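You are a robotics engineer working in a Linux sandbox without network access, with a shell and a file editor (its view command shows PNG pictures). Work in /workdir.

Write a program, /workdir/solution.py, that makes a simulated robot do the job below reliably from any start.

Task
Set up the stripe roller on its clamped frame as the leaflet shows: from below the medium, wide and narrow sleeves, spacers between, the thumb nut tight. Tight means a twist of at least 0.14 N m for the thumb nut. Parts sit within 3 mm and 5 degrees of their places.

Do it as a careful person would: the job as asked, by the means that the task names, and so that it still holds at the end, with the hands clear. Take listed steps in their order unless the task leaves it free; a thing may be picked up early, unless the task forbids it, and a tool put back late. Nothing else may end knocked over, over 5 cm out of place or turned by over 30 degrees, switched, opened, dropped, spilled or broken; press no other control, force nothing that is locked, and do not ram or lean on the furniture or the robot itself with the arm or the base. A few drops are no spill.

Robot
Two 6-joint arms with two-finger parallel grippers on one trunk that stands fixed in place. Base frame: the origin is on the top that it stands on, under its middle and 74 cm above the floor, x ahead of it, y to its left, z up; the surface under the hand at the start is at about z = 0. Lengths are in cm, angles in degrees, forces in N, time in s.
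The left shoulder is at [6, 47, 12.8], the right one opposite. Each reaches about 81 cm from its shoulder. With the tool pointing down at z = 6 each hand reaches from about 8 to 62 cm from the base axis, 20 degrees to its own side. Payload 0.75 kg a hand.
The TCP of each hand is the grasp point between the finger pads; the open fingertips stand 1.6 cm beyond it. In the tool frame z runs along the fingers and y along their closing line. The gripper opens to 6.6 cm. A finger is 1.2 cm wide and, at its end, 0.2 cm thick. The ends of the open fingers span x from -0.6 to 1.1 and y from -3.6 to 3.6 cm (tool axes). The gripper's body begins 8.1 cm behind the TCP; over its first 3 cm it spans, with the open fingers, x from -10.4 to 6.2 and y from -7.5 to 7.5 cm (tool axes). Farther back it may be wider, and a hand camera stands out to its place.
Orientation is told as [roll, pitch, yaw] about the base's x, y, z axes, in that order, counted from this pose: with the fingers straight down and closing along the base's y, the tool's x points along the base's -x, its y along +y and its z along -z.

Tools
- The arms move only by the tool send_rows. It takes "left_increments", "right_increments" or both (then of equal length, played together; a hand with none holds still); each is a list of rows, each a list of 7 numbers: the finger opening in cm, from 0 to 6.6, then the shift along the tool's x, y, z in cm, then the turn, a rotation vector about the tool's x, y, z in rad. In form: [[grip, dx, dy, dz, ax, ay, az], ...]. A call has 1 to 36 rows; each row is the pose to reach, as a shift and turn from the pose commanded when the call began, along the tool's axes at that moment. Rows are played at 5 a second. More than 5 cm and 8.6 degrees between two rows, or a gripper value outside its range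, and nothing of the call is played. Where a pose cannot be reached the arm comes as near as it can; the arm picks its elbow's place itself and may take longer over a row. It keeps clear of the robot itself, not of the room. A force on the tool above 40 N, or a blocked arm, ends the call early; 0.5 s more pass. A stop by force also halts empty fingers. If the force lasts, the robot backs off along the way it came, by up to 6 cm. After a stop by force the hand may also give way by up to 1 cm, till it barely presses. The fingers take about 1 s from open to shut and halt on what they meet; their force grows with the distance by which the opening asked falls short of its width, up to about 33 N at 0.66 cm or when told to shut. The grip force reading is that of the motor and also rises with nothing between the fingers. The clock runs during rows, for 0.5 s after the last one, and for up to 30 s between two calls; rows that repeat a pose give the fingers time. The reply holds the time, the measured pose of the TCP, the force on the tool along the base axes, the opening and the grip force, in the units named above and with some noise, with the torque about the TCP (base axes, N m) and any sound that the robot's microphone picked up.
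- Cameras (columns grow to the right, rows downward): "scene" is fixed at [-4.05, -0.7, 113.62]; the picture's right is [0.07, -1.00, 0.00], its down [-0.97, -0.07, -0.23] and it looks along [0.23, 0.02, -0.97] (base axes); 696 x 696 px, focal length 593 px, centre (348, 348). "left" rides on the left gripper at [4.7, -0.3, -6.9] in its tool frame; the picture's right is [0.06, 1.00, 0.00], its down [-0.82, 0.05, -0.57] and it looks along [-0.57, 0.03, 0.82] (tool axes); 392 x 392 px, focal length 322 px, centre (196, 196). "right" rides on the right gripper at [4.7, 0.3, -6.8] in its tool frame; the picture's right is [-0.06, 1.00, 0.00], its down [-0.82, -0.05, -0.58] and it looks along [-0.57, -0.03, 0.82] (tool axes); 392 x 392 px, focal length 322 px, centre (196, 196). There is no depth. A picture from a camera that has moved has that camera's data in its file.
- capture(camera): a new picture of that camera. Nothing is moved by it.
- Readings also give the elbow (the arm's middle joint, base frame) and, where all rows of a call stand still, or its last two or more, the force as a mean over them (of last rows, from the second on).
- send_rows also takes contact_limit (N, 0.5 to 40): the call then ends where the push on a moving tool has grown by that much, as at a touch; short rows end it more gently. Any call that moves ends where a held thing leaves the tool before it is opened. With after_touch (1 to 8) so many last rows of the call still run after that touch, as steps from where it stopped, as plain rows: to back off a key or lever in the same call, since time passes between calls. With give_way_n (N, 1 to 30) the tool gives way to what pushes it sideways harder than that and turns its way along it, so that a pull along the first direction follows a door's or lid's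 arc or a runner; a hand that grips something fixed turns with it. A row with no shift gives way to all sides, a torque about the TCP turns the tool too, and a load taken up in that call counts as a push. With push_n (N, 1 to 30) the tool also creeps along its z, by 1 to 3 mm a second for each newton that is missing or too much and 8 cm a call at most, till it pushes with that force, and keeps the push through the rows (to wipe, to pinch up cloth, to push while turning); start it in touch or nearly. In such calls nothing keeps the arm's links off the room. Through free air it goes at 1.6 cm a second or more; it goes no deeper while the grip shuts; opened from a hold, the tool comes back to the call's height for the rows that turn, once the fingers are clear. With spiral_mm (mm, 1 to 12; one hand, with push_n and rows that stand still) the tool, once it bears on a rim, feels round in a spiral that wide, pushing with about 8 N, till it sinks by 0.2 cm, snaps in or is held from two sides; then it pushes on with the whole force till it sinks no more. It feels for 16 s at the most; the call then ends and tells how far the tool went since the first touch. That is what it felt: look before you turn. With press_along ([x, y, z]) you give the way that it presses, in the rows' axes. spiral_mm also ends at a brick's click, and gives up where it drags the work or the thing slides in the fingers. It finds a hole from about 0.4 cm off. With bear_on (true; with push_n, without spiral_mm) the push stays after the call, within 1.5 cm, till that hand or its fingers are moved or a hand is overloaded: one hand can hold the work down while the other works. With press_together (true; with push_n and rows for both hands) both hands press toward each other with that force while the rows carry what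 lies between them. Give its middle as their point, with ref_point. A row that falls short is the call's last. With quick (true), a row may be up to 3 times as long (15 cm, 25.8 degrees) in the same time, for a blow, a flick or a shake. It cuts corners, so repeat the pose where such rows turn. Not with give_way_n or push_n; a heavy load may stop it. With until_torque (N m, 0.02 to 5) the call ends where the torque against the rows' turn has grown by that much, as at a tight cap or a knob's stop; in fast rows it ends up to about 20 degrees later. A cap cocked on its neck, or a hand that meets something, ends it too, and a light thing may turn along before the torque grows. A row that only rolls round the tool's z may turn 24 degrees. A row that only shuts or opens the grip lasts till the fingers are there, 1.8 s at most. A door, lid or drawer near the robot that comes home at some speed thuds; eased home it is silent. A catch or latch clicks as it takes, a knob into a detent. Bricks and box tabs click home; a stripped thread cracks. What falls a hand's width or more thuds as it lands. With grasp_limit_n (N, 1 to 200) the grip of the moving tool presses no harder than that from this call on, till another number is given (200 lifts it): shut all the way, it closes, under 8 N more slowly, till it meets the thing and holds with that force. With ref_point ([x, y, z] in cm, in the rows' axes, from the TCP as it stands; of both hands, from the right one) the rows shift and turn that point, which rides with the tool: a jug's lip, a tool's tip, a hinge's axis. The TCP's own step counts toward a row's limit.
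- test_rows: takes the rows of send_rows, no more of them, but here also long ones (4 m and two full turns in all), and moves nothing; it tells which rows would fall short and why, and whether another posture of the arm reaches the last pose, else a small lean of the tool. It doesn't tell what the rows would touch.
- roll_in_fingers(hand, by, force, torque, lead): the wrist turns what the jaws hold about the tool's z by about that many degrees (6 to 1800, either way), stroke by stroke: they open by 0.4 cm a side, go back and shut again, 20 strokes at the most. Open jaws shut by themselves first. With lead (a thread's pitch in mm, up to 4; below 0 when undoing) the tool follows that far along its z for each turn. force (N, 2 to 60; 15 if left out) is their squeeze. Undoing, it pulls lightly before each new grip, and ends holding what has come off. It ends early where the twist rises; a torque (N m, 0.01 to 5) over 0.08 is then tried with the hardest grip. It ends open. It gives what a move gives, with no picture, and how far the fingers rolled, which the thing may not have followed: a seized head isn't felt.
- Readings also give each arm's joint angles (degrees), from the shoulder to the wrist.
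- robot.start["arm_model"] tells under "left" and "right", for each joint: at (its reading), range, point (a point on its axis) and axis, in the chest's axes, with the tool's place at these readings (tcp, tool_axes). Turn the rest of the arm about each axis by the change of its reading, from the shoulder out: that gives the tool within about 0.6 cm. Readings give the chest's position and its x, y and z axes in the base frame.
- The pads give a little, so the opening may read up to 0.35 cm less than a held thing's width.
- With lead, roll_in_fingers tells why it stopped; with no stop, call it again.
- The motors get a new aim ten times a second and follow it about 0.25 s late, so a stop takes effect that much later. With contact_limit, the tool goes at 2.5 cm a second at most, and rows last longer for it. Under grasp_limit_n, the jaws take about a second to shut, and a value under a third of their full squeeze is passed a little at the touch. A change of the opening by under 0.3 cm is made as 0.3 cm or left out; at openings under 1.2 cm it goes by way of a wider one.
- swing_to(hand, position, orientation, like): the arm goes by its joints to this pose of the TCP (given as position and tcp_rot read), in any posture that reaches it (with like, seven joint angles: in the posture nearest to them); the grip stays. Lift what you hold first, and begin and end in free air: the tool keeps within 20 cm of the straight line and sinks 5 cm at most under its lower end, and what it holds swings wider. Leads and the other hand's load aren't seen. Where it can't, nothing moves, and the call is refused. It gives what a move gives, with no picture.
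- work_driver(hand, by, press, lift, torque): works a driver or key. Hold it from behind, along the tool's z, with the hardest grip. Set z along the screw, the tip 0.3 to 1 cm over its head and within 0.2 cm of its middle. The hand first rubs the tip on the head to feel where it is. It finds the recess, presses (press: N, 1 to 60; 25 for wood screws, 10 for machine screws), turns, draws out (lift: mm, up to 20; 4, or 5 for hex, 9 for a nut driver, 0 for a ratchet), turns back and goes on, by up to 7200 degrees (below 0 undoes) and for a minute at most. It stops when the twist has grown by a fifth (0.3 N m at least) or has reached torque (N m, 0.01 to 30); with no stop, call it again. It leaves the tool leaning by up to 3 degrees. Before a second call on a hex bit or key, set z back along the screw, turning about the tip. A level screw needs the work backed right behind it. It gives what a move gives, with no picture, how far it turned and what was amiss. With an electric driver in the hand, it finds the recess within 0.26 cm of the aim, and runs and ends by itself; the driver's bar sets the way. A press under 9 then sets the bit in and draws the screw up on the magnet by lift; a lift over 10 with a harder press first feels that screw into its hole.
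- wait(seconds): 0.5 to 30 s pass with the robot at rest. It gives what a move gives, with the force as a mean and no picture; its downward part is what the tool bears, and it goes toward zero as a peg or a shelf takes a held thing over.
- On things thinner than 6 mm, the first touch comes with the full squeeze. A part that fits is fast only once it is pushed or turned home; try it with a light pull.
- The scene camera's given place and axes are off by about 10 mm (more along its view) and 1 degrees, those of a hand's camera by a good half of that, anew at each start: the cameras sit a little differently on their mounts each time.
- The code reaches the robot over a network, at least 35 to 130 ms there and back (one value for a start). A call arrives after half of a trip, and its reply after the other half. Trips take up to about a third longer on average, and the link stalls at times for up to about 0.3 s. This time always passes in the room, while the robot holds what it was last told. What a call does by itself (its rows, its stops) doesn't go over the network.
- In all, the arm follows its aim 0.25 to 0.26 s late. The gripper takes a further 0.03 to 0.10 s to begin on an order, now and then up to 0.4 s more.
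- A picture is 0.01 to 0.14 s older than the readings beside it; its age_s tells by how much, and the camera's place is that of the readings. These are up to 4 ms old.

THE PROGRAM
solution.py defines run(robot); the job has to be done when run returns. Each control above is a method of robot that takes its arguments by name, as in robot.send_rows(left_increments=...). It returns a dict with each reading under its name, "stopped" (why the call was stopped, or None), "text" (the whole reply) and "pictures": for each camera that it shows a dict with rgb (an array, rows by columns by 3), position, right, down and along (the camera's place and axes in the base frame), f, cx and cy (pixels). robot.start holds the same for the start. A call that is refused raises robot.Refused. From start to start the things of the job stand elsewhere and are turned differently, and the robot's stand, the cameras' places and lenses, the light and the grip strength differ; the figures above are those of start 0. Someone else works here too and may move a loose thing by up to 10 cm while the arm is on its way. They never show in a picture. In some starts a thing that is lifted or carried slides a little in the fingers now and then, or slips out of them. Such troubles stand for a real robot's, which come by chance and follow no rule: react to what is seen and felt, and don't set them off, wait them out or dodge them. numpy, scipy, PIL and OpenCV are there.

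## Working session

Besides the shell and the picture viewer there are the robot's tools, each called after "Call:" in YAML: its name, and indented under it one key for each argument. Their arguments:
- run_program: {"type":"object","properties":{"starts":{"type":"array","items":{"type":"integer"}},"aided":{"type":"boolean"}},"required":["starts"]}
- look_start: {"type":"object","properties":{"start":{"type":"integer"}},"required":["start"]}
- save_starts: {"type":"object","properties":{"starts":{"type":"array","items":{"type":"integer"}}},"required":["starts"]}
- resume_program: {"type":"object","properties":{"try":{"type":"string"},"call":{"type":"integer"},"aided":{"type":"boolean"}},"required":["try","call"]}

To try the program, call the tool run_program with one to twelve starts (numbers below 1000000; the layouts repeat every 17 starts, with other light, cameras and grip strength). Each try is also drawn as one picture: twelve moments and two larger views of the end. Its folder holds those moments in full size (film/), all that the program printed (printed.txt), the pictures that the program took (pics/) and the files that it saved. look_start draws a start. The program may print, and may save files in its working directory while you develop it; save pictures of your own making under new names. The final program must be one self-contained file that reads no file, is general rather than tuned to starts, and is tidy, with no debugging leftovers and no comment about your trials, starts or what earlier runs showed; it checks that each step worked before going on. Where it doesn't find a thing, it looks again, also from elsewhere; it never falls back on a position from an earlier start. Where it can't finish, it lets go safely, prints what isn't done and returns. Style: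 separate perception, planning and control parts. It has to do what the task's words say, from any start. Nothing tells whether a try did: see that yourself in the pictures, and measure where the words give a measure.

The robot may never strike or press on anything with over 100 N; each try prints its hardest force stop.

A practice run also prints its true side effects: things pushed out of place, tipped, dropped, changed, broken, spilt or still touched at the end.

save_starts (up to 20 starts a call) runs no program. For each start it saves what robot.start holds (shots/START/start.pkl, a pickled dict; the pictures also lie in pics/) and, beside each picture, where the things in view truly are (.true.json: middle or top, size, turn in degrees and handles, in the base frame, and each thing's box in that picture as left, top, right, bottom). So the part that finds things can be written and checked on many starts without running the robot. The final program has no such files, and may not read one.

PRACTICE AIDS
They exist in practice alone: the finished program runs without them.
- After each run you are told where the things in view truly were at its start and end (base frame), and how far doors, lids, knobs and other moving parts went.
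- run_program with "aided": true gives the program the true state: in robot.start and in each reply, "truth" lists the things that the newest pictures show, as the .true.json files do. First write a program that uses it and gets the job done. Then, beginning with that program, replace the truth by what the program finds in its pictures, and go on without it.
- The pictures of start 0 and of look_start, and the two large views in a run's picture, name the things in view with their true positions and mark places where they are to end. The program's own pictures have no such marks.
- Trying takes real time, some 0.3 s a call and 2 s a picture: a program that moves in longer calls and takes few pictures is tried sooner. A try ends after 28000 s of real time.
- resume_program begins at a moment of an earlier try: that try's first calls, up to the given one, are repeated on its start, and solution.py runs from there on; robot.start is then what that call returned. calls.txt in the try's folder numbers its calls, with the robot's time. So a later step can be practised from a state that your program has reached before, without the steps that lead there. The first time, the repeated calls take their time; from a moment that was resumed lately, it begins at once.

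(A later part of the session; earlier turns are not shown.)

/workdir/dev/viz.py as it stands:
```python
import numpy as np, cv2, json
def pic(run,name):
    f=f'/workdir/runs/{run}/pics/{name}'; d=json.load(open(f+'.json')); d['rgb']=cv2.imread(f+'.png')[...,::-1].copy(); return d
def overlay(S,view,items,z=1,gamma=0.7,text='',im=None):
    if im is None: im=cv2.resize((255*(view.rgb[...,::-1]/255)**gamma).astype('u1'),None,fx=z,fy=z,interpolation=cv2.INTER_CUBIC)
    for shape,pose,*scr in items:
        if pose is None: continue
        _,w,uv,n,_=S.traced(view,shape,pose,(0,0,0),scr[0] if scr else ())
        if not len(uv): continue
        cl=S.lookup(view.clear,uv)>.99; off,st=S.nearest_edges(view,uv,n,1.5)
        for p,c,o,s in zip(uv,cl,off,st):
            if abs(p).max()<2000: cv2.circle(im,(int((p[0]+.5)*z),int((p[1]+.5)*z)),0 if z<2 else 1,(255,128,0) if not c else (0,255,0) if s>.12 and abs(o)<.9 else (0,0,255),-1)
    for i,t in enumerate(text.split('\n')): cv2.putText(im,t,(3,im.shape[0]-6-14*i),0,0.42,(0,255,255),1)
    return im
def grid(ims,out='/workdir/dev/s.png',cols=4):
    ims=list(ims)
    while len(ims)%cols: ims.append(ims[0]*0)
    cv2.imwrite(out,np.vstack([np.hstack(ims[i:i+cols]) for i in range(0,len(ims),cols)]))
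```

```bash
cd /workdir/dev; cat src/40_survey.py src/50_planning.py
```

```text
# ======================================================================== perception: the table

TABLE = ((-10.0, -56.0), (68.0, 56.0))


class TableMap:
    """A view redrawn from straight above, on level planes over the table."""

    def __init__(self, view, step):
        self.view, self.step = view, step
        x, y = (np.arange(low, high, step) for low, high in zip(*TABLE))
        self.points = np.dstack([*np.meshgrid(x, y, indexing="ij"), np.zeros((len(x), len(y)))])
        self._pixels = {}

    def level(self, image, height):
        if height not in self._pixels:
            self._pixels[height] = self.view.project(self.points + height * UP)
        return lookup(image, self._pixels[height])

    def offsets(self, reach):
        steps = np.arange(-int(reach / self.step), int(reach / self.step) + 1) * self.step
        return np.dstack([*np.meshgrid(steps, steps, indexing="ij"), np.zeros((len(steps),) * 2)])

    def share(self, colour, height, region):
        """How much of a region round each place has the colour."""
        suits = self.level(self.view.colour(colour) * self.view.clear, height)
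        return cv2.filter2D(suits, -1, np.float32(region / region.sum()))

    def circle(self, radius, height):
        """How much of a circle round each place lies on edges."""
        edges = edge_directions(self.level(self.view.channels, height))
        edges *= self.level(self.view.clear, height)[..., None]
        x, y, _ = np.moveaxis(self.offsets(radius + 0.5), 2, 0)
        band, angle = np.exp(-((np.hypot(x, y) - radius) / self.step) ** 2), 2 * np.arctan2(x, y)
        return sum(cv2.filter2D(edges[..., k], -1, np.float32(band * wave(angle) / band.sum()))
                   for k, wave in enumerate((np.cos, np.sin)))

    def peaks(self, score, count, apart):
        places = []
        for _ in range(count):
            places.append(self.points.reshape(-1, 3)[score.argmax()])
            score = np.where(np.linalg.norm(self.points - places[-1], axis=2) < apart, -9, score)
        return places


def likely_places(table, part, count):
    """Places on the table where the upper faces of an upright part may show."""
    distance = np.linalg.norm(table.offsets(part.radius + 1), axis=2)
    rims, faces = [], []
    for (outer, height), (inner, other) in zip(part.section, np.roll(part.section, -1, 0)):
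        if abs(height - other) < 1e-6 and outer > inner:
            rims += [table.circle(r, height) for r in (outer + 0.1, inner - 0.1) if r > 0.5]
            faces.append(table.share(part.colour, height, (distance <= outer) & (distance >= inner)))
    score = np.mean(rims, 0) + np.mean(faces, 0) * (0.3 if part.colour == "grey" else 0.7)
    if part.colour == "black":
        score -= 0.7 * table.share("black", 0.0, abs(distance - part.radius - 0.8) < 0.2)
    return table.peaks(score, count, 2.5)


def cylinder_hull(pose, radius, low, high):
    rim = radius * np.array([heading(a) for a in np.arange(12) * np.pi / 6])
    return pose.place(np.vstack([rim + low * UP, rim + high * UP]))


def part_hull(part, pose):
    return cylinder_hull(pose, part.radius, 0, part.height)


def is_good(fit, part):
    """Whether a fit shows the part. The grey cap has the table's colour and only faint edges."""
    least_support, least_colour = {"grey": (0.4, 0.6), "white": (0.55, 0.15), "black": (0.5, 0.45)}.get(
        part.colour, (0.4, 0.4))
    return bool(fit) and fit.support > least_support and fit.colour > least_colour


def fit_standing(view, part, place, spread=0.4):
    fit = fit_shape(view, part_shape(part), Guess(Pose(place), (spread, spread, 0.2), 1 * DEG), count=2, budget=1500)
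    return fit if is_good(fit, part) else None


def find_parts(view, parts):
    """Fits of those of the parts that stand upright in the view."""
    found = {}
    for colour in ("yellow", "orange", "blue", "green", "white", "black", "grey"):
        alike = [part for part in parts if part.colour == colour]
        if not alike:
            continue
        table = TableMap(view, 0.2)
        places = likely_places(table, alike[0], 4)
        tops = [place + alike[0].height * UP for place in places]
        fits = [[fit_standing(view, part, view.on_level(view.project(top), part.height) * [1, 1, 0]) for top in tops]
                for part in alike]
        scores = [[fit.score if fit else 0 for fit in row] for row in fits]
        for i, k in zip(*linear_sum_assignment(scores, maximize=True)):
            if fits[i][k]:
                found[alike[i]] = fits[i][k]
                view = view.without([part_hull(alike[i], fits[i][k].pose)], 1)
    return found


def find_frame(view):
    table, best = TableMap(view, 0.5), (-1, None)
    offsets = table.offsets(26)
    for yaw in np.arange(0, 360, 6) * DEG:
        own = offsets @ about_z(yaw)

        def over(box, rim=0.0):
            return ((own[..., :2] > np.array(box[0][:2]) - rim) & (own[..., :2] < np.array(box[1][:2]) + rim)).all(2)

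        score = (table.share("wood", BOARD[1][2], over(BOARD)) + 0.7 * table.share("red", HANDLE[1][2] - 1, over(HANDLE))
                 - table.share("wood", BOARD[1][2], over(BOARD, 2.5) & ~over(BOARD, 0.5)))
        best = max(best, (score.max(), Pose(table.peaks(score, 1, 0)[0], about_z(yaw))), key=lambda pair: pair[0])
    guess = Guess(best[1], (0.8, 1.0, 0.2), 0.5 * DEG, 3 * DEG, (0, -9, 0))
    fit = fit_shape(view, roller_shape([], True), guess)
    return fit if fit and fit.support > 0.4 and fit.colour > 0.4 else None


def find_leaflet(view):
    """Pose of the leaflet, whose page faces the robot, or None."""
    page, best = leaflet_page(), (0.2, None)
    inside = spread(page, 7)
    outside = np.array([a + (b - a) * s for a, b in loop(page + 2 * unit(page - page.mean(0)) * [1.6, 1, 1.6])
                        for s in np.arange(8) / 8])
    places = TableMap(view, 1.5).points.reshape(-1, 1, 3)
    printed = view.colour("print") * view.clear
    for yaw in np.arange(-40, 41, 5) * DEG:
        def share(points):
            uv = view.project(places + points @ about_z(yaw).T)
            return lookup(printed, uv).sum(1) / np.maximum(lookup(view.clear, uv).sum(1), 0.7 * len(points))

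        score = share(inside) - share(outside)
        best = max(best, (score.max(), Pose(places[score.argmax(), 0], about_z(yaw))), key=lambda pair: pair[0])
    shape = Shape(lines=loop(page), patches=[(inside, "print")])
    fit = best[1] and fit_shape(view, shape, Guess(best[1], (1.2, 1.2, 0.3), 0.7 * DEG, 3 * DEG))
    return fit.pose if fit else None


# ======================================================================== planning: arm and room

class Trouble(Exception):
    """A step did not work out; the job may try it again."""


def gap_to_walls(points):
    return min((points[..., :2] - ROOM[0]).min(), (ROOM[1] - points[..., :2]).min())


class Linkage:
    """One arm's links. Its angles are swing, lift, elbow bend, forearm roll, wrist pitch and spin."""

    def __init__(self, model, chest):
        points = np.array([*model["point"], model["tcp"]]) + chest
        self.shoulder = points[1]
        self.upper, self.fore, self.hand = np.linalg.norm(np.diff(points[[1, 3, 5, 7]], axis=0), axis=1)
        self.inward = -np.sign(self.shoulder[1])

    def bearing(self, point):
        return np.arctan2(point[1] - self.shoulder[1], point[0] - self.shoulder[0])

    def wrist(self, tool):
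        """Swing, level distance and rise from the shoulder to the wrist."""
        x, y, rise = tool.p - self.hand * tool.axis - self.shoulder
        return np.array([np.arctan2(y, x), np.hypot(x, y), rise])

    def with_wrist(self, swing, away, rise, axes):
        return Pose(self.shoulder + away * heading(swing) + rise * UP + self.hand * axes[:, 2], axes)

    def angles(self, tool):
        swing, away, rise = self.wrist(tool)
        a, b = self.upper, self.fore
        bend = np.arccos(np.clip((away ** 2 + rise ** 2 - a * a - b * b) / (2 * a * b), -1, 1))
        lift = np.arctan2(rise, away) + np.arctan2(b * np.sin(bend), a + b * np.cos(bend))
        w = (about_z(swing) @ about_y(np.pi / 2 - lift + bend)).T @ tool.R
        return np.array([swing, lift, bend, np.arctan2(w[1, 2], w[0, 2]),
                         np.arccos(np.clip(w[2, 2], -1, 1)), np.arctan2(w[2, 1], -w[2, 0])])

    def chain(self, angles):
        """Each joint's axis and a point on it, and the tool's pose."""
        swing, lift, bend, roll, pitch, spin = angles
        upper = about_z(swing) @ about_y(np.pi / 2 - lift)
        fore = upper @ about_y(bend) @ about_z(roll)
        tool = fore @ about_y(pitch) @ about_z(spin)
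        elbow = self.shoulder + self.upper * upper[:, 2]
        wrist = elbow + self.fore * fore[:, 2]
        return (np.array([UP, -upper[:, 1], upper[:, 1], fore[:, 2], fore[:, 1], tool[:, 2]]),
                np.array([self.shoulder, self.shoulder, elbow, wrist, wrist, wrist]),
                Pose(wrist + self.hand * tool[:, 2], tool))

    def pose(self, angles):
        return self.chain(angles)[2]

    def ease(self, tool):
        """How far a pose is from the arm's limits, in about cm; below zero it is out of reach."""
        swing, away, rise = self.wrist(tool)
        _, lift, _, roll, pitch, spin = self.angles(tool) / DEG
        elbow_corner = self.shoulder + self.upper * np.cos((lift + 11.3) * DEG) * heading(swing)
        swing *= self.inward / DEG
        degrees = min(swing + 50, 140 - swing, lift - 11, 130 - lift, 150 - abs(roll),
                      pitch - 18, 121 - pitch, 150 - abs(spin))
        return min(self.upper + self.fore - 0.15 - np.hypot(away, rise), away - 12, degrees / 4,
                   gap_to_walls(elbow_corner) - 3)


def lattice(corners, step):
    """Points over a parallelogram, its sides included."""
    a, b = corners[1] - corners[0], corners[3] - corners[0]
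    u, v = (np.linspace(0, 1, int(np.linalg.norm(side) / step) + 2) for side in (a, b))
    return (corners[0] + u[:, None, None] * a + v[:, None] * b).reshape(-1, 3)


def balls(points, radius=0.0):
    return np.column_stack([points, np.full(len(points), radius)])


def box_balls(pose, box, step):
    corners = box_corners(*box)
    faces = ([1, 3, 7, 5], [0, 1, 3, 2], [4, 5, 7, 6], [0, 1, 5, 4], [2, 3, 7, 6], [0, 2, 6, 4])
    return balls(pose.place(np.unique(np.vstack([lattice(corners[f], step) for f in faces]).round(2), axis=0)))


def cylinder_balls(pose, radius, low, high):
    return balls(np.vstack([cylinder_hull(pose, radius, h, h)[:12]
                            for h in np.linspace(low, high, int(high - low) + 2)]))


def rod_balls(start, end, radius):
    return balls(np.linspace(start, end, int(2 * np.linalg.norm(end - start) / max(radius, 1)) + 2), radius)


def arm_balls(linkage, tool, width):
    _, (shoulder, _, elbow, wrist, *_), _ = linkage.chain(linkage.angles(tool))
    return np.vstack([box_balls(tool, box, 2.5) for box in (*HAND_BOXES, *finger_boxes(width))]
                     + [rod_balls(shoulder, elbow, 6), rod_balls(elbow, wrist, LINK_RADIUS)])


@lru_cache(maxsize=None)
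def finger_boxes(width):
    cuts = (0, 0.8, 1.8, 3, 4.5, 6.5, 9.7)
    pieces = [np.vstack([finger_slice(side, width, back) for back in backs])
              for side in (-1, 1) for backs in zip(cuts, cuts[1:])]
    return np.array([[np.maximum(piece.min(0), -3.0 - 9 * UP - [0, 9, 0]), piece.max(0)] for piece in pieces])


def gap_to_boxes(points, radii, boxes):
    if not len(points):
        return np.inf
    out = np.maximum(boxes[:, 0] - points[:, None], points[:, None] - boxes[:, 1])
    return (np.linalg.norm(np.maximum(out, 0), axis=2) + np.minimum(out.max(2), 0) - radii[:, None]).min()


@dataclass
class Room:
    """What is known to stand on the table."""
    frame: Pose = None
    leaflet: Pose = None
    loose: dict = field(default_factory=dict)     # part: pose
    fitted: list = field(default_factory=list)

    def shift(self, by):
        self.frame, self.leaflet = (pose and pose.shifted(by) for pose in (self.frame, self.leaflet))
        self.loose = {part: pose.shifted(by * [1, 1, 0]) for part, pose in self.loose.items()}

    def hulls(self):
        """Corners of the things that hide or mimic loose parts in a picture."""
        hulls = [self.leaflet.place(leaflet_page())] if self.leaflet else []
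        if self.frame:
            hulls += [self.frame.place(box_corners(*box)) for box in (BOARD, POST, HANDLE)]
            hulls += [part_hull(part, self.frame.shifted(part.seat * UP)) for part in self.fitted]
        return hulls

    def obstacles(self):
        """Balls (x, y, z, radius) over the surfaces of all things, by thing."""
        things = {part: cylinder_balls(pose, part.radius, 0, part.height) for part, pose in self.loose.items()}
        things["trunk"] = np.vstack([rod_balls(0 * UP, 70 * UP, 3.0), cylinder_balls(Pose(), *TRUNK_FOOT)])
        if self.leaflet:
            page = leaflet_page()
            back = page + [[LEAFLET_DEPTH, 0, 0], [LEAFLET_DEPTH, 0, 0], [0, 0, 0], [0, 0, 0]]
            things["leaflet"] = balls(self.leaflet.place(np.vstack([lattice(page, 2), lattice(back, 3)])), 1.0)
        if self.frame:
            things["frame"] = np.vstack([box_balls(self.frame, box, 1.2) for box in (BOARD, POST, HANDLE, *WIRES)])
            things["roller"] = np.vstack(
                [rod_balls(self.frame.place(2 * UP), self.frame.place((ROD_TIP - ROD_RADIUS) * UP), ROD_RADIUS)]
                + [cylinder_balls(self.frame, part.radius, part.seat, part.seat + part.height) for part in self.fitted])
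        return things


class Space:
    """How much room one arm has. The fingers and what they hold may touch the thing named `beside`."""

    def __init__(self, linkage, obstacles, width=OPEN, load=None, beside=None):
        foot = Pose(linkage.shoulder * [1, 1, 0])
        obstacles = dict(obstacles, foot=np.vstack([cylinder_balls(foot, *size) for size in ARM_FOOT]))
        self.linkage = linkage
        self.balls = np.vstack(list(obstacles.values()))
        self.is_beside = np.concatenate([np.full(len(b), name == beside) for name, b in obstacles.items()])
        self.is_foot = np.concatenate([np.full(len(b), name == "foot") for name, b in obstacles.items()])
        self.fingers = finger_boxes(round(width, 1))
        self.load = load
        self.body = np.array(HAND_BOXES)
        self.corners = np.vstack([box_corners(*box) for box in HAND_BOXES])

    def gap(self, tool):
        """Least gap to anything; that of the hand's body counts less, as its place is less sure."""
        points, radii = tool.local(self.balls[:, :3]), self.balls[:, 3]
        near = np.linalg.norm(points + 9 * UP, axis=1) < 19 + radii
        apart = near & ~self.is_beside
        corners = tool.place(self.corners)
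        gaps = [gap_to_boxes(points[near], radii[near], self.body) - 0.4,
                gap_to_boxes(points[apart], radii[apart], self.fingers),
                corners[:, 2].min() - 0.4, gap_to_walls(corners)]
        if self.load:
            part, grip = self.load
            box = np.array([[[-part.radius, -part.radius, 0], [part.radius, part.radius, part.height]]])
            gaps.append(gap_to_boxes(grip.local(points[apart]), radii[apart], box))
        _, (_, _, elbow, wrist, *_), _ = self.linkage.chain(self.linkage.angles(tool))
        rest, along = self.balls[~self.is_foot, :3] - elbow, unit(wrist - elbow)
        rest -= np.clip(rest @ along, 0, self.linkage.fore)[:, None] * along
        gaps.append((np.linalg.norm(rest, axis=1) - radii[~self.is_foot]).min() - LINK_RADIUS)
        return min(gaps)

    def merit(self, tools):
        """How good some poses are, by their room and reach; None if one will not do."""
        ease = min(self.linkage.ease(tool) for tool in tools)
        gap = min(self.gap(tool) for tool in tools) if ease > 0 else -1
        if gap < 0:
            return None
        return -1.5 * max(0, 1.5 - gap) ** 2 - 0.1 * max(0, 3 - gap) - 0.08 * max(0, 3 - ease) ** 2


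# ======================================================================== planning: ways and poses

def steps_between(a, b, length, angle):
    return max(1, int(np.ceil(max(np.linalg.norm(b.p - a.p) / length,
                                  np.linalg.norm(turn_vector(b.R @ a.R.T)) / angle))))


def line(a, b, length=2.0, angle=5 * DEG):
    count = steps_between(a, b, length, angle)
    return [a.towards(b, (k + 1) / count) for k in range(count)]


def arc(linkage, a, b):
    """Poses from a to b that swing round the shoulder."""
    start, end = linkage.wrist(a), linkage.wrist(b)
    first, last = Pose(start, about_z(-start[0]) @ a.R), Pose(end, about_z(-end[0]) @ b.R)

    def at(share):
        own = first.towards(last, share)
        return linkage.with_wrist(*own.p, about_z(own.p[0]) @ own.R)

    count = sum(steps_between(at(s), at(s + 0.25), 2.8, 6 * DEG) for s in np.arange(4) / 4)
    return [at((k + 1) / count) for k in range(count)]


def route(space, start, goal):
    """The best way from start to goal: straight, or up, round the shoulder and down."""
    linkage = space.linkage

    def raised(tool, level, pull):
        swing, away, rise = linkage.wrist(tool)
        higher = rise + max(0, level - tool.p[2])
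        most = np.sqrt(max((linkage.upper + linkage.fore - 1.5) ** 2 - higher ** 2, 0))
        away = min(away, most) if higher > rise else away
        return [linkage.with_wrist(swing, r, higher, tool.R) for r in (away, max(away - pull, min(away, 20)))]

    def ways():
        yield line(start, goal)
        for pull, level in product((0, 10, 22), (0, 18, 24, 30, 36)):
            (a, b), (d, c) = raised(start, level, pull), raised(goal, level, pull)
            yield line(start, a) + line(a, b) + arc(linkage, b, c) + line(c, d) + line(d, goal)

    ends = min(space.gap(start), space.gap(goal))
    least_ease = min(0, linkage.ease(start), linkage.ease(goal)) - 0.1
    best, lowest = None, np.inf
    for way in ways():
        cost = 0.15 * len(way)
        for tool in way:
            if cost >= lowest:
                break
            gap = space.gap(tool)
            blocked = gap < min(ends, 0.3) - 0.3 or linkage.ease(tool) < least_ease
            cost += np.inf if blocked else max(0, 3 - gap) ** 2 + 20 * max(0, 1 - gap) ** 2
        if cost < lowest:
            best, lowest = way, cost
    if best is None:
        raise Trouble("there is no free way for the arm")
    return best


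def parked(linkage):
    return linkage.with_wrist(0, 28, 32, tool_axes(0, 20 * DEG))


def grasp(part, place, azimuth, tilt):
    """The tool's pose that pinches an upright part. The nut is taken on the wrist's axis."""
    axes = tool_axes(azimuth, tilt)
    tip = FINGERTIP * UP if part is NUT and tilt < 10 * DEG else FINGERTIP
    return Pose(place + part.grip_height * UP - axes @ tip, axes)


def backed(tool, distance):
    return tool.shifted(-distance * tool.axis)


def aimed(mount, point, azimuth, tilt, distance):
    """The tool's pose that has its camera look at a point from a distance."""
    axes = tool_axes(azimuth, tilt)
    return Pose(point - axes @ mount.place(distance * UP), axes)


def best_of(options, judge):
    """The (merit, choice) of the best among (bonus, option) pairs, or None.

    The judge gives an option's (merit, choice), where merit is 0 at best, or None if it will not do.
    """
    best = None
    for bonus, option in sorted(options, key=lambda pair: -pair[0]):
        if best and best[0] >= bonus - 0.03:
            break
        verdict = judge(option)
        if verdict and verdict[0] is not None and (not best or verdict[0] + bonus > best[0]):
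            best = verdict[0] + bonus, verdict[1]
    return best


def azimuths(linkage, point, most):
    """Directions for the hand at a point, with a bonus for those in line with the arm."""
    return [(-0.35 * aside ** 2, linkage.bearing(point) + aside) for aside in np.arange(-most, most + 1, 10) * DEG]


STANDOFF = 10.0


def plan_pick(linkage, obstacles, part, place, tilt):
    """Merit and azimuth of the best way to take an upright part from the table, or to put it there."""
    space = Space(linkage, obstacles, part.opening, beside=part)

    def judge(azimuth):
        tool = grasp(part, place, azimuth, tilt)
        tools = [backed(tool, d) for d in (0, 2, 5, STANDOFF)] + [tool.shifted(h * UP) for h in (3, 8)]
        return space.merit(tools), azimuth

    return best_of(azimuths(linkage, place, 120), judge)


def lowest_release(space, seat, tool_at):
    """The lowest height over its seat down to which the hand can follow a part along the rod."""
    for height in np.arange(seat, ROD_TIP, 0.5)[::-1]:
        tool = tool_at(height)
        if space.linkage.ease(tool) < 0 or min(space.gap(tool), space.gap(backed(tool, 3))) < 0.6:
            return height + 0.5
    return seat


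def plan_fitting(linkage, obstacles, part, frame, tilt):
    """Merit and azimuth of the best way to put a part on the rod."""
    space = Space(linkage, obstacles, part.release, beside="roller")

    def judge(azimuth):
        def tool_at(height):
            return grasp(part, frame.place(height * UP), azimuth, tilt)

        merit = space.merit([tool_at(ROD_TIP + (0.5 if part is NUT else 1.5)), tool_at(part.entry)])
        if merit is None:
            return None
        fall = lowest_release(space, part.seat, tool_at) - part.seat
        return (merit - 0.2 * fall, azimuth) if fall <= max(0, part.entry - part.seat - 4) else None

    return best_of(azimuths(linkage, frame.p, 60), judge)


def plan_watch(linkage, mount, obstacles, point, other_azimuth):
    """A pose from which a hand's camera sees a point from the side, across the other hand's view."""
    space = Space(linkage, obstacles)
    options = [(bonus + 1.5 * abs(np.sin(azimuth - other_azimuth)) - 0.08 * distance - 3 * (tilt - 42 * DEG) ** 2,
                aimed(mount, point, azimuth, tilt, distance))
               for (bonus, azimuth), tilt, distance
               in product(azimuths(linkage, point, 50), np.array([20, 32, 42, 50]) * DEG, (18, 21, 25))]
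    best = best_of(options, lambda tool: (space.merit([tool]), tool))
    if not best:
        raise Trouble("there is no place to watch the rod from")
    return best[1]


@dataclass
class Plan:
    """Which hand takes a part and how it stands at both ends; the second is the rod, or a place on the table."""
    side: str
    tilt: float
    pick_azimuth: float
    put_azimuth: float
    place: np.ndarray = None


def leans(sides, part):
    """Hands and tilts, with a bonus for the handiest. The nut is turned by the wrist, which has to be near upright."""
    if part is NUT:
        return [(-0.5 * tilt, (side, tilt * DEG)) for side in sides for tilt in (0, 2, 4, 6)]
    return [(-0.0015 * (tilt - 28) ** 2, (side, tilt * DEG)) for side in sides for tilt in (12, 20, 28, 35, 42)]


def best_fitting(linkages, room, part):
    """Merit and (side, tilt) of the best way to put a part on the rod, wherever it comes from."""
    others = {name: thing for name, thing in room.obstacles().items() if name is not part}

    def judge(option):
        put = plan_fitting(linkages[option[0]], others, part, room.frame, option[1])
        return put and (put[0], option)

    return best_of(leans(linkages, part), judge)


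def plan_part(linkages, room, part):
    """The plan that takes a part straight to the rod, or None if there is no good one."""
    obstacles = room.obstacles()
    others = {name: thing for name, thing in obstacles.items() if name is not part}

    def judge(option):
        side, tilt = option
        pick = plan_pick(linkages[side], obstacles, part, room.loose[part].p, tilt)
        put = pick and plan_fitting(linkages[side], others, part, room.frame, tilt)
        return put and (pick[0] + put[0], Plan(side, tilt, pick[1], put[1]))

    best, ideal = best_of(leans(linkages, part), judge), part is NUT and best_fitting(linkages, room, part)
    return best[1] if best and not (ideal and best[0] < ideal[0] - 1.5) else None


def plan_relay(linkages, room, part):
    """The plan that sets a part down where it can be taken to the rod from."""
    obstacles = room.obstacles()
    others = {name: thing for name, thing in obstacles.items() if name is not part}
    fitting = best_fitting(linkages, room, part)
    if not fitting:
        raise Trouble(f"no hand can put the {part.name} on the rod")
    taker, taker_tilt = fitting[1]
    things = np.vstack([thing for thing in others.values()])
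    spots = [np.array([x, y, 0.0]) for x, y in product(range(10, 46, 4), range(-28, 29, 4))]
    spots = [(0.2 * min(10, np.linalg.norm((things[:, :3] - spot)[:, :2], axis=1).min()) - 0.02 * abs(spot[1]), spot)
             for spot in spots]

    def judge(option):
        side, tilt = option
        pick = plan_pick(linkages[side], obstacles, part, room.loose[part].p, tilt)

        def judge_spot(spot):
            take = plan_pick(linkages[taker], others, part, spot, taker_tilt)
            put = take and plan_pick(linkages[side], others, part, spot, tilt)
            return put and (take[0] + put[0], Plan(side, tilt, pick[1], put[1], spot))

        best = pick and best_of(spots, judge_spot)
        return best and (pick[0] + best[0] - 2, best[1])

    best = best_of(leans(linkages, None), judge)
    if not best:
        raise Trouble(f"no hand can take the {part.name} from where it is")
    return best[1]
```

```bash
cd /workdir/dev; cat src/60_arm.py src/70_job.py dbg.py
```

```text
# ======================================================================== control: the arms

JOINT_ERRORS = np.array([0.3, 0.5, 0.5, 1.5, 1.2, 3.5]) * DEG    # how far the readings may be off
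FRICTION = np.array([0.32, 0.62, 0.6, 0, 0, 0]) * DEG            # how far a moving joint trails its aim


class Link:
    """The line to the robot; it keeps the last readings."""

    def __init__(self, robot):
        self.robot, self.readings = robot, robot.start

    def call(self, name, **arguments):
        try:
            self.readings = getattr(self.robot, name)(**arguments)
        except self.robot.Refused as refusal:
            raise Trouble(f"the robot refused {name}: {refusal}") from refusal
        return self.readings

    def picture(self, camera):
        return self.robot.capture(camera=camera)["pictures"][camera]


class Arm:
    """One arm with its hand and camera.

    Poses are true ones, as far as the camera has shown how the joints' readings are off.
    """

    def __init__(self, link, side):
        start = link.readings
        self.link, self.side = link, side
        self.linkage = Linkage(start["arm_model"][side], np.array(start["chest position"]))
        self.mount = self.read.inverse() @ camera_pose(start["pictures"][side])
        self.aim, self.grip = self.read, OPEN
        self.trail = np.zeros(6)
        self.offsets, self.doubt = np.zeros(6), np.diag(JOINT_ERRORS ** 2)
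        self.learned_at = self.linkage.angles(self.read)
        self.load = None      # (part, its pose in the tool's frame)
        self.frame = None     # the roller's frame as this arm's camera saw it last

    def reading(self, name):
        return np.array(self.link.readings[f"{self.side}_{name}"])

    @property
    def read(self):
        turned = Rotation.from_euler("xyz", self.reading("tcp_rot"), degrees=True).as_matrix()
        return Pose(self.reading("position"), turned @ FINGERS_DOWN)

    @property
    def tool(self):
        return self.linkage.pose(self.linkage.angles(self.read) + self.offsets)

    @property
    def width(self):
        return float(self.reading("grip_width"))

    @property
    def held(self):
        return self.tool @ self.load[1]

    @property
    def azimuth(self):
        x, y, _ = self.tool.R[:, 1]
        return np.arctan2(-x, y)

    def holding(self, place, azimuth):
        """The tool's pose that holds its part upright at a place."""
        held = self.held
        spin = about_z(azimuth - self.azimuth) @ turn_onto(held.axis, UP)
        return self.tool.turned(spin, held.p).shifted(place - held.p)

    # ---- moving

    def send(self, aims, **options):
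        """Play poses as rows. Tells why the call was stopped, if it was."""
        steps = [self.aim.inverse() @ aim for aim in aims]
        rows = [[float(v) for v in (self.grip, *step.p, *turn_vector(step.R))] for step in steps]
        stopped = self.link.call("send_rows", **{f"{self.side}_increments": rows}, **options)["stopped"]
        strayed = np.linalg.norm(aims[-1].p - self.read.p) > 2.5
        self.aim = self.read if stopped or strayed or "push_n" in options else aims[-1]
        return stopped

    def follow(self, way, **options):
        """Move along poses, leading each joint by what its friction takes."""
        for first in range(0, len(way), 34):
            angles = self.linkage.angles(self.read)
            sag = self.linkage.angles(self.aim) - angles - self.trail
            aims, last, trail = [], angles, self.trail
            for tool in way[first:first + 34]:
                goal = self.linkage.angles(tool) - self.offsets
                trail = np.where(np.abs(goal - last) > 0.03 * DEG, np.sign(goal - last) * FRICTION, trail)
                aims.append(self.linkage.pose(goal + sag + trail))
                last = goal
            aims = [step for a, b in zip([self.aim] + aims, aims) for step in line(a, b, 4.5, 8 * DEG)]
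            for part in range(0, len(aims), 36):
                stopped = self.send(aims[part:part + 36], **options)
                if stopped:
                    self.trail = np.zeros(6)
                    return stopped
            now = self.linkage.angles(self.read)
            left = np.clip(self.linkage.angles(self.aim) - now - sag, -FRICTION, FRICTION)
            self.trail = np.where(np.abs(now - angles) > 1.5 * DEG, trail, left)
        return None

    def move(self, way):
        stopped = self.follow(way)
        if stopped:
            raise Trouble(f"the {self.side} arm was stopped: {stopped}")

    def settle(self, goal, sideways, vertical, tries=5):
        """Go straight to a pose and work off what is left at the fingertips, within two tolerances."""
        aim = goal
        for _ in range(tries):
            self.move(line(self.tool, aim, 1.0))
            miss = self.tool.place(FINGERTIP) - goal.place(FINGERTIP)
            if np.hypot(*miss[:2]) < sideways and abs(miss[2]) < vertical:
                break
            aim = goal.shifted(miss[2] * UP) if abs(miss[2]) < 0.7 * vertical else goal

    def set_grip(self, opening, **options):
        self.grip = opening
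        self.send([self.aim] * 2, **options)

    # ---- seeing

    def look(self):
        view = View(self.link.picture(self.side), self.tool @ self.mount)
        return view.without(finger_hulls(self.tool, self.width))

    def find_mount(self):
        """Correct the camera's place on the hand by where it sees the fingers."""
        view = View(self.link.picture(self.side), self.tool @ self.mount)
        fit = fit_shape(view, fingers_shape(self.width), Guess(self.tool, 0.45, 0.4 * DEG, 0.4 * DEG, (4.7, 0, -6.9)))
        if not fit or fit.support < 0.55:
            return False
        self.mount = fit.pose.inverse() @ view.pose
        return True

    def learn(self, fit, height, facing=None):
        """Learn the joints' offsets from a thing that stands upright with its pivot at a known height.

        A pose for `facing` tells how it is turned. Gives the thing's pose as it then appears.
        """
        angles, before = self.linkage.angles(self.read), self.tool
        moved = min(1.0, np.linalg.norm(angles - self.learned_at) / (40 * DEG))
        self.doubt, self.learned_at = self.doubt + np.diag(moved * (0.15 * JOINT_ERRORS + 0.05 * DEG) ** 2), angles
        axes, points, _ = self.linkage.chain(angles + self.offsets)
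        effect = np.vstack([np.cross(axes, fit.pivot - points)[:, 2], axes.T])
        miss = np.array([height - fit.pivot[2], *turn_vector((facing or upright(fit.pose)).R @ fit.pose.R.T)])
        noise = 4 * fit.covariance[2:, 2:] + np.diag([0.3, 0.5 * DEG, 0.5 * DEG, 1.2 * DEG if facing else 9]) ** 2
        weight = np.linalg.inv(effect @ self.doubt @ effect.T + noise)
        if miss @ weight @ miss < 30:
            gain = self.doubt @ effect.T @ weight
            self.offsets = self.offsets + gain @ miss
            self.doubt = self.doubt - gain @ effect @ self.doubt
        return self.tool @ before.inverse() @ fit.pose

    @property
    def tilt_doubt(self):
        """How far the true upright may be from the one that this arm reckons with."""
        axes = self.linkage.chain(self.linkage.angles(self.read))[0][:, :2]
        return float(np.sqrt(np.linalg.eigvalsh(axes.T @ self.doubt @ axes).max() + (1.0 * DEG) ** 2))


# ======================================================================== control: the job

def fused(offsets):
    """The weighted mean of (offset, covariance) pairs, and its spread in the worst level direction."""
    weights = [np.linalg.inv(covariance) for _, covariance in offsets]
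    covariance = np.linalg.inv(sum(weights))
    mean = covariance @ sum(w @ offset for w, (offset, _) in zip(weights, offsets))
    return mean, float(np.sqrt(np.linalg.eigvalsh(covariance[:2, :2]).max()))


def offset_between(view, held, roller, height):
    """Shift and turn that bring the held part upright onto the roller's axis at a height, with covariance."""
    goal = roller.pose.place(height * UP)
    offset = np.concatenate([goal - held.pose.p, np.cross(held.pose.axis, roller.pose.axis)])
    covariance = 2 * (held.covariance_at(held.pose.p) + roller.covariance_at(goal))
    distance = np.linalg.norm(goal - view.pose.p)
    depth = np.outer(*[unit((goal - view.pose.p) * [1, 1, 0.5])] * 2)
    covariance[:3, :3] += (0.02 * distance) ** 2 * depth + np.diag([0.02, 0.02, 0.05]) ** 2
    covariance[3:, 3:] += (0.3 * DEG) ** 2 * np.eye(3) + (1.2 * DEG) ** 2 * (np.eye(3) - depth)
    return offset, covariance


class Job:
    def __init__(self, robot):
        self.link = Link(robot)
        self.arms = {side: Arm(self.link, side) for side in ("left", "right")}
        self.room = Room()
        self.scene_error = np.zeros(3)

    def other(self, arm):
        return self.arms["left" if arm.side == "right" else "right"]

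    # ---- getting about

    def obstacles(self, arm):
        other = self.other(arm)
        return dict(self.room.obstacles(), other=arm_balls(other.linkage, other.tool, OPEN) + [0, 0, 0, 1.5])

    def travel(self, arm, goal, beside=None):
        space = Space(arm.linkage, self.obstacles(arm), arm.width, arm.load, beside)
        arm.move(route(space, arm.tool, goal))

    def park(self):
        for arm in self.arms.values():
            if np.linalg.norm(arm.tool.p - parked(arm.linkage).p) > 3:
                self.travel(arm, parked(arm.linkage))

    # ---- finding things

    def without_robot(self, view):
        hulls = [cylinder_hull(Pose(), *TRUNK_FOOT)]
        for arm in self.arms.values():
            hulls += [cylinder_hull(Pose(arm.linkage.shoulder * [1, 1, 0]), *size) for size in ARM_FOOT]
        return view.without(hulls)

    def survey(self, picture=None):
        """Bring the room up to date from the scene camera."""
        picture = picture or self.link.picture("scene")
        view = self.without_robot(View(picture, camera_pose(picture).shifted(-self.scene_error)))
        room = self.room
        room.leaflet = room.leaflet or find_leaflet(view)
        if not room.frame:
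            fit = find_frame(view.without(room.hulls()))
            room.frame = fit and upright(fit.pose)
        view = view.without(room.hulls(), 0)
        lost = []
        for part in LEAFLET_ORDER[len(room.fitted):]:
            fit = part in room.loose and fit_standing(view, part, room.loose[part].p, 0.6)
            if fit:
                view = view.without([part_hull(part, fit.pose)], 1)
                room.loose[part] = Pose(fit.pose.p * [1, 1, 0])
            else:
                lost.append(part)
        room.loose.update({part: Pose(fit.pose.p * [1, 1, 0]) for part, fit in find_parts(view, lost).items()})

    def sight_frame(self, arm, spread):
        """Look at the roller from where the hand is, and note where it is for this arm."""
        guess = Guess(arm.frame or self.room.frame, (spread, spread, 0.6), arm.tilt_doubt, 2.5 * DEG, 12 * UP)
        fit = fit_shape(arm.look(), roller_shape(self.room.fitted, True), guess)
        if not fit or fit.support < 0.45:
            raise Trouble(f"the {arm.side} hand's camera does not find the frame")
        arm.frame = upright(arm.learn(fit, 12, self.room.frame), 12)

    def get_ready(self):
        self.survey(self.link.readings["pictures"]["scene"])
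        self.park()
        self.room = Room()
        self.survey()
        if not self.room.frame:
            raise Trouble("the frame is not to be seen")
        for arm in self.arms.values():
            arm.set_grip(OPEN)
            arm.find_mount()
            point = self.room.frame.place(10 * UP)
            self.travel(arm, aimed(arm.mount, point, arm.linkage.bearing(point), 25 * DEG, 32))
            self.sight_frame(arm, 1.8)
        error = self.room.frame.p - np.mean([arm.frame.p for arm in self.arms.values()], 0)
        self.scene_error = self.room.frame.p * UP + error * [1, 1, 0]
        self.room.shift(-self.scene_error)

    # ---- taking a part

    def sight_part(self, arm, part, place, spread):
        """Where a part stands, by the hand's camera."""
        guess = Guess(Pose(place), (spread, spread, min(spread, 0.6)), arm.tilt_doubt, pivot=part.grip_height * UP)
        fit = fit_shape(arm.look(), part_shape(part), guess)
        if not is_good(fit, part):
            raise Trouble(f"the {part.name} is not where it was")
        place = upright(arm.learn(fit, part.grip_height), part.grip_height).p
        self.room.loose[part] = Pose(place * [1, 1, 0])
        return place

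    def sight_load(self, arm, view, shift=0.3, tilt=3 * DEG):
        """Fit the held part in its own hand's view."""
        part, _ = arm.load
        guess = Guess(arm.held, shift, tilt, pivot=part.grip_height * UP)
        fit = fit_shape(view, part_shape(part), guess)
        if not is_good(fit, part):
            raise Trouble(f"the {part.name} does not sit in the fingers as it should")
        arm.load = part, arm.tool.inverse() @ fit.pose
        return fit

    def pick(self, arm, part, azimuth, tilt):
        place = self.room.loose[part].p
        arm.grip = part.opening
        self.travel(arm, backed(grasp(part, place, azimuth, tilt), STANDOFF))
        place = self.sight_part(arm, part, place, 1.3)
        arm.settle(backed(grasp(part, place, azimuth, tilt), 3.5), 0.3, 0.5)
        place = self.sight_part(arm, part, place, 0.4)
        arm.settle(grasp(part, place, azimuth, tilt), 0.15, 0.2)
        place = self.sight_part(arm, part, place, 0.2)
        goal = grasp(part, place, azimuth, tilt)
        if np.linalg.norm(goal.p - arm.tool.p) > 0.18:
            arm.settle(goal, 0.12, 0.15)
        in_hand = arm.tool.inverse() @ Pose(place)
        arm.set_grip(0.0)
        if abs(arm.width - part.grip_width + 0.1) > 0.45:
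            raise Trouble(f"the fingers did not close on the {part.name}")
        arm.load = part, in_hand
        del self.room.loose[part]
        arm.move(line(arm.tool, arm.tool.shifted(3 * UP), 0.8))
        self.sight_load(arm, arm.look())

    def put_down(self, arm, place, azimuth):
        part = arm.load[0]
        goal = arm.holding(place, azimuth)
        self.travel(arm, goal.shifted(5 * UP))
        self.sight_load(arm, arm.look())
        goal = arm.holding(place, azimuth)
        arm.settle(goal.shifted(UP), 0.3, 0.3)
        arm.move(line(arm.tool, goal.shifted(-0.25 * UP), 0.3))
        self.let_go(arm)
        self.room.loose[part] = Pose(place)

    def let_go(self, arm):
        arm.set_grip(arm.load[0].release)
        arm.load = None
        arm.move(line(arm.tool, backed(arm.tool, 7), 1.2))

    # ---- putting a part on the rod

    def watch(self, arm, azimuth, height, across):
        """Set the other hand's camera on the roller, clear of where this arm is going to work."""
        part, watcher, frame = arm.load[0], self.other(arm), self.room.frame
        tilt = angle_between(arm.tool.axis, -UP)
        sweep = np.vstack([arm_balls(arm.linkage, grasp(part, frame.place(h * UP), azimuth, tilt), OPEN)
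                           for h in (height + 4, height, part.seat)])
        obstacles = dict(self.room.obstacles(), other=sweep + [0, 0, 0, 1.5])
        point = frame.place((max(height, 8) - 0.5) * UP)
        self.travel(watcher, plan_watch(watcher.linkage, watcher.mount, obstacles, point, across))

    def offset_by_watcher(self, arm, height, spread):
        part, watcher = arm.load[0], self.other(arm)
        shape, roller = part_shape(part), roller_shape(self.room.fitted, True)
        pivot = min(height, ROD_TIP) * UP
        view = watcher.look()
        across = Pose(watcher.frame.p - arm.frame.p)
        guess = Guess(watcher.frame, spread, watcher.tilt_doubt, 1.5 * DEG, pivot)
        stack = fit_shape(view.without(finger_hulls(across @ arm.tool, arm.width), 6), roller, guess,
                          [(shape, across @ arm.held)])
        if not stack or stack.support < 0.45:
            raise Trouble("the watching hand does not see the roller")
        across = Pose(stack.pivot - arm.frame.place(pivot))
        view = view.without(finger_hulls(across @ arm.tool, arm.width), 4)
        held = fit_shape(view, shape, Guess(across @ arm.held, 0.45, 1.5 * DEG), [(roller, stack.pose)])
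        if not is_good(held, part):
            raise Trouble(f"the watching hand does not see the {part.name}")
        watcher.frame = upright(watcher.learn(stack, pivot[2]), pivot[2])
        return offset_between(view, held, stack, height)

    def measure(self, arm, height, tolerance):
        """Shift and turn that the held part needs to be on the roller's axis at a height, by both hands' cameras."""
        view = arm.look()
        held = self.sight_load(arm, view, 0.15, 2 * DEG)
        guess = Guess(arm.frame, 0.35, 0.8 * DEG, 1.5 * DEG, min(height, ROD_TIP) * UP)
        stack = fit_shape(view, roller_shape(self.room.fitted, True), guess, [(part_shape(arm.load[0]), held.pose)])
        offsets = [offset_between(view, held, stack, height)] if stack and stack.support > 0.45 else []
        offsets.append(self.offset_by_watcher(arm, height, 0.35))
        offset, doubt = fused(offsets)
        if doubt > tolerance:
            self.watch(arm, arm.azimuth, height, self.other(arm).azimuth)
            offset, doubt = fused(offsets + [self.offset_by_watcher(arm, height, 0.6)])
        arm.frame = Pose(arm.held.p + offset[:3] - height * UP, arm.frame.R)
        return offset

    def line_up(self, arm, height, tolerance):
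        """Bring the held part onto the roller's axis at a height; gives the tool's pose for that."""
        for _ in range(5):
            offset = self.measure(arm, height, 1.6 * tolerance)
            goal = arm.tool.turned(turn(offset[3:]), arm.held.p).shifted(offset[:3])
            near = np.linalg.norm(offset[:3] * [1, 1, 0.3]) < 4 * tolerance and np.linalg.norm(offset[3:]) < 2 * DEG
            arm.settle(goal, tolerance, min(0.4, 2.5 * tolerance))
            if near:
                return goal
        raise Trouble(f"the {arm.load[0].name} could not be lined up")

    def lower(self, arm, goal, depth, step):
        """Go straight down from a pose, with a halt to correct the way after each step."""
        for share in np.linspace(0, 1, int(np.ceil(depth / step)) + 1)[1:]:
            arm.move(line(arm.tool, goal.shifted(-share * depth * UP), 0.7))
        return goal.shifted(-depth * UP)

    def bring_over(self, arm, azimuth):
        """Carry the held part to just over what it has to fit, and give the tool's pose there."""
        part = arm.load[0]
        self.watch(arm, azimuth, ROD_TIP - 0.7, azimuth)
        self.sight_frame(self.other(arm), 0.7)
        goal = arm.holding(arm.frame.place((ROD_TIP + 1.2) * UP), azimuth)
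        self.travel(arm, goal.shifted(2 * UP), "roller")
        arm.settle(goal, 0.3, 0.4)
        if part.entry < ROD_TIP:
            goal = self.line_up(arm, ROD_TIP + 1, 0.25)
            self.lower(arm, goal, ROD_TIP + 0.3 - part.entry, 3)
            if part is TUBE:
                self.watch(arm, azimuth, part.entry, azimuth)
                self.offset_by_watcher(arm, part.entry, 0.7)
        else:
            self.line_up(arm, part.entry + 0.9, 0.2)
        return self.line_up(arm, part.entry + 0.35, 0.08)

    def put_on(self, arm, azimuth):
        part, frame = arm.load[0], self.room.frame
        goal = self.bring_over(arm, azimuth)
        goal = self.lower(arm, goal, 1.2, 0.3)
        self.measure(arm, part.entry - 0.85, 9)
        space = Space(arm.linkage, self.room.obstacles(), part.release, beside="roller")
        lowest = lowest_release(space, part.seat, lambda h: arm.tool.shifted(frame.place(h * UP) - arm.held.p))
        self.lower(arm, goal, max(0.01, part.entry - 0.85 - lowest - 0.1), 2)
        self.let_go(arm)
        self.room.fitted.append(part)
        self.sight_frame(self.other(arm), 0.3)

    def screw_on(self, arm, azimuth):
        goal = self.bring_over(arm, azimuth)
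        goal = self.lower(arm, goal, 0.6, 0.3)
        self.measure(arm, ROD_TIP, 9)
        watcher = self.other(arm)
        watcher.move(line(watcher.tool, backed(watcher.tool, 6)))
        self.measure(arm, ROD_TIP, 9)
        print("MARK")
        for _ in range(4):
            self.link.call("roll_in_fingers", hand=arm.side, by=1000, lead=1.0, torque=0.2)
            print(arm.read.p, arm.width, self.link.readings["text"])
            arm.look()
            watcher.look()

    def take(self, part, side, azimuth, tilt):
        arm = self.arms[side]
        try:
            self.pick(arm, part, azimuth, tilt)
            return arm
        except Trouble as trouble:
            print("TROUBLE", trouble)
            if arm.load:
                raise
            arm.set_grip(part.opening)
            arm.move(line(arm.tool, backed(arm.tool, 5)))

    def run(self):
        self.get_ready()
        linkages = {side: arm.linkage for side, arm in self.arms.items()}
        for part in LEAFLET_ORDER[len(self.room.fitted):]:
            for attempt in range(4):
                self.park()
                self.survey()
                plan = plan_part(linkages, self.room, part) or plan_relay(linkages, self.room, part)
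                print(part.name, plan)
                arm = self.take(part, plan.side, plan.pick_azimuth, plan.tilt)
                if arm and plan.place is not None:
                    self.put_down(arm, plan.place, plan.put_azimuth)
                elif arm:
                    (self.screw_on if part is NUT else self.put_on)(arm, plan.put_azimuth)
                    break


def run(robot):
    try:
        Job(robot).run()
    except Trouble as trouble:
        print("Not done:", trouble)


# ---------------------------------------------------------------- development hooks
import sys as _sys, time as _time, pickle as _pickle, os as _os, traceback as _tb
_sys.path.insert(0, '/workdir/dev')
import viz as _viz
np.set_printoptions(precision=2, suppress=True, linewidth=200)
class _S: traced = staticmethod(traced); lookup = staticmethod(lookup); nearest_edges = staticmethod(nearest_edges)
_D = dict(n=0, pic=0, truth=None, moves=[], ims={}, t0=_time.time(), fits=[], calls=0, raw={})
_os.makedirs('fit', exist_ok=True)
def _wrap(owner, name):
    def deco(f):
        old = owner[name] if isinstance(owner, dict) else getattr(owner, name)
        new = lambda *a, **k: f(old, *a, **k)
        owner.__setitem__(name, new) if isinstance(owner, dict) else setattr(owner, name, new)
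    return deco
@_wrap(Link, 'picture')
def _(old, self, camera):
    rep = self.robot.capture(camera=camera); _D['calls'] += 1; _D['pic'] = _D['calls']; _D['cam'] = camera; _D['truth'] = rep.get('truth')
    q = rep['pictures'][camera]; _D['raw']['%03d_%s' % (_D['pic'], camera)] = dict(q, rgb=cv2.imencode('.png', np.asarray(q['rgb']))[1])
    return q
@_wrap(Link, 'call')
def _(old, self, name, **k):
    r = old(self, name, **k); _D['calls'] += 1
    if r['stopped'] or name != 'send_rows' or 'push_n' in k or 'short' in r['text']: print('   [%d] %s stopped=%s | %s' % (_D['calls'], name, r['stopped'], r['text'].split('time_s')[0][:600].replace('\n', ' ')))
    return r
@_wrap(globals(), 'fit_shape')
def _(old, view, shape, guess, screens=(), **k):
    t = _time.time(); f = old(view, shape, guess, screens, **k)
    if view.rgb.shape[0] > 500 or k.get('budget', 9999) < 2000: return f
    who = _sys._getframe(2).f_code.co_name; key = '%03d_%s' % (_D['pic'], _D.get('cam'))
    txt = '%s %s' % (who, 'None' if not f else 's%.2f c%.2f v%.2f' % (f.support, f.colour, f.seen))
    print('     fit', key, txt, '' if not f else 'd %s tilt %s' % (f.pivot - guess.pose.place(guess.pivot), f.pose.axis[:2] / DEG), '%.1fs' % (_time.time() - t))
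    n = _D['ims'].get(key, (None, 0)); im = _viz.overlay(_S, view, [(shape, f.pose if f else guess.pose, screens)], text='\n' * n[1] + key + ' ' + txt, im=n[0])
    _D['ims'] = {key: (im, n[1] + 1)}; cv2.imwrite('fit/%s.jpg' % key, im)
    _D['fits'].append(dict(key=key, f=view.f, who=who, cam=(view.pose.p, view.pose.R), clear=np.packbits(view.clear > .5), shape=shape.__dict__, screens=[(s.__dict__, p.p, p.R) for s, p in screens],
                           guess=(guess.pose.p, guess.pose.R, guess.shift, guess.tilt, guess.spin, guess.pivot), fit=f and (f.pose.p, f.pose.R, f.support, f.colour)))
    return f
@_wrap(Arm, 'follow')
def _(old, self, way, **k):
    L = self.linkage; rec = dict(side=self.side, n=len(way), prev=L.angles(way[-2]) - self.offsets if len(way) > 1 else L.angles(self.read), q0=L.angles(self.read), a0=L.angles(self.aim), t0=self.trail, goal=L.angles(way[-1]) - self.offsets, load=bool(self.load))
    r = old(self, way, **k); rec.update(q1=L.angles(self.read), a1=L.angles(self.aim), t1=self.trail, stopped=r, call=_D['calls']); _D['moves'].append(rec)
    print('     mv[%d] %s n%d %s err %s %s lead %s F %s w %.2f' % (_D['calls'], self.side[0], len(way), _sys._getframe(3).f_code.co_name, self.tool.place(FINGERTIP) - way[-1].place(FINGERTIP), np.round(turn_vector(self.tool.R @ way[-1].R.T) / DEG, 1), self.aim.p - self.read.p, self.reading('force'), self.width))
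    return r
@_wrap(Arm, 'learn')
def _(old, self, fit, height, *a):
    r = old(self, fit, height, *a); print('     learn', self.side, self.offsets / DEG, 'left tilt', r.axis[:2] / DEG, 'pos', r.p); return r
@_wrap(Arm, 'find_mount')
def _(old, self):
    m = self.mount; r = old(self); print('   mount', self.side, r, self.mount.p - m.p, turn_vector(self.mount.R @ m.R.T) / DEG); return r
@_wrap(Arm, 'set_grip')
def _(old, self, opening, **k):
    old(self, opening, **k); print('   grip[%d]' % _D['calls'], self.side, opening, '->', self.width, self.reading('finger_force'))
@_wrap(globals(), 'fused')
def _(old, offsets):
    r = old(offsets); sc = np.array([1, 1, 1, 1 / DEG, 1 / DEG])
    print('   OFFSET', r[0][:5] * sc, '%.2f' % r[1], '<-', *[o[:5] * sc for o, _ in offsets])
    return r
def _truth(name):
    T = _D['truth'] or []; T = T['things'] if isinstance(T, dict) else T
    return [(t['centre'], t.get('tilt')) for t in T if all(w in t['name'] for w in name.split())]
@_wrap(Job, 'measure')
def _(old, self, arm, height, *a):
    r = old(self, arm, height, *a); print('   measured at', round(height, 2), 'truth', _truth(arm.load[0].name), 'grip', arm.load[1].place(arm.load[0].grip_height * UP), arm.load[1].axis / DEG); return r
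for _n in [n for n in ('survey', 'pick', 'put_on', 'get_ready', 'put_down', 'screw_on', 'recover', 'search') if hasattr(Job, n)]:
    def _mk(n):
        @_wrap(Job, n)
        def _(old, self, *a, **k):
            print('== %s call %d sim %.0f real %.0f' % (n, _D['calls'], self.link.readings['time_s'], _time.time() - _D['t0']))
            r = old(self, *a, **k)
            if n == 'survey': print('   room', self.room.frame and self.room.frame.p, {p.name.split()[0]: q.p[:2].round(1).tolist() for p, q in self.room.loose.items()})
            return r
    _mk(_n)
@_wrap(globals(), 'run')
def _(old, robot):
    try: old(robot)
    except Exception: print('CRASH', _tb.format_exc())
    finally:
        _pickle.dump(dict(moves=_D['moves'], fits=_D['fits'], raw=_D['raw']), open('dbg.pkl', 'wb')); print('END calls', _D['calls'], 'real %.0f' % (_time.time() - _D['t0']))
```

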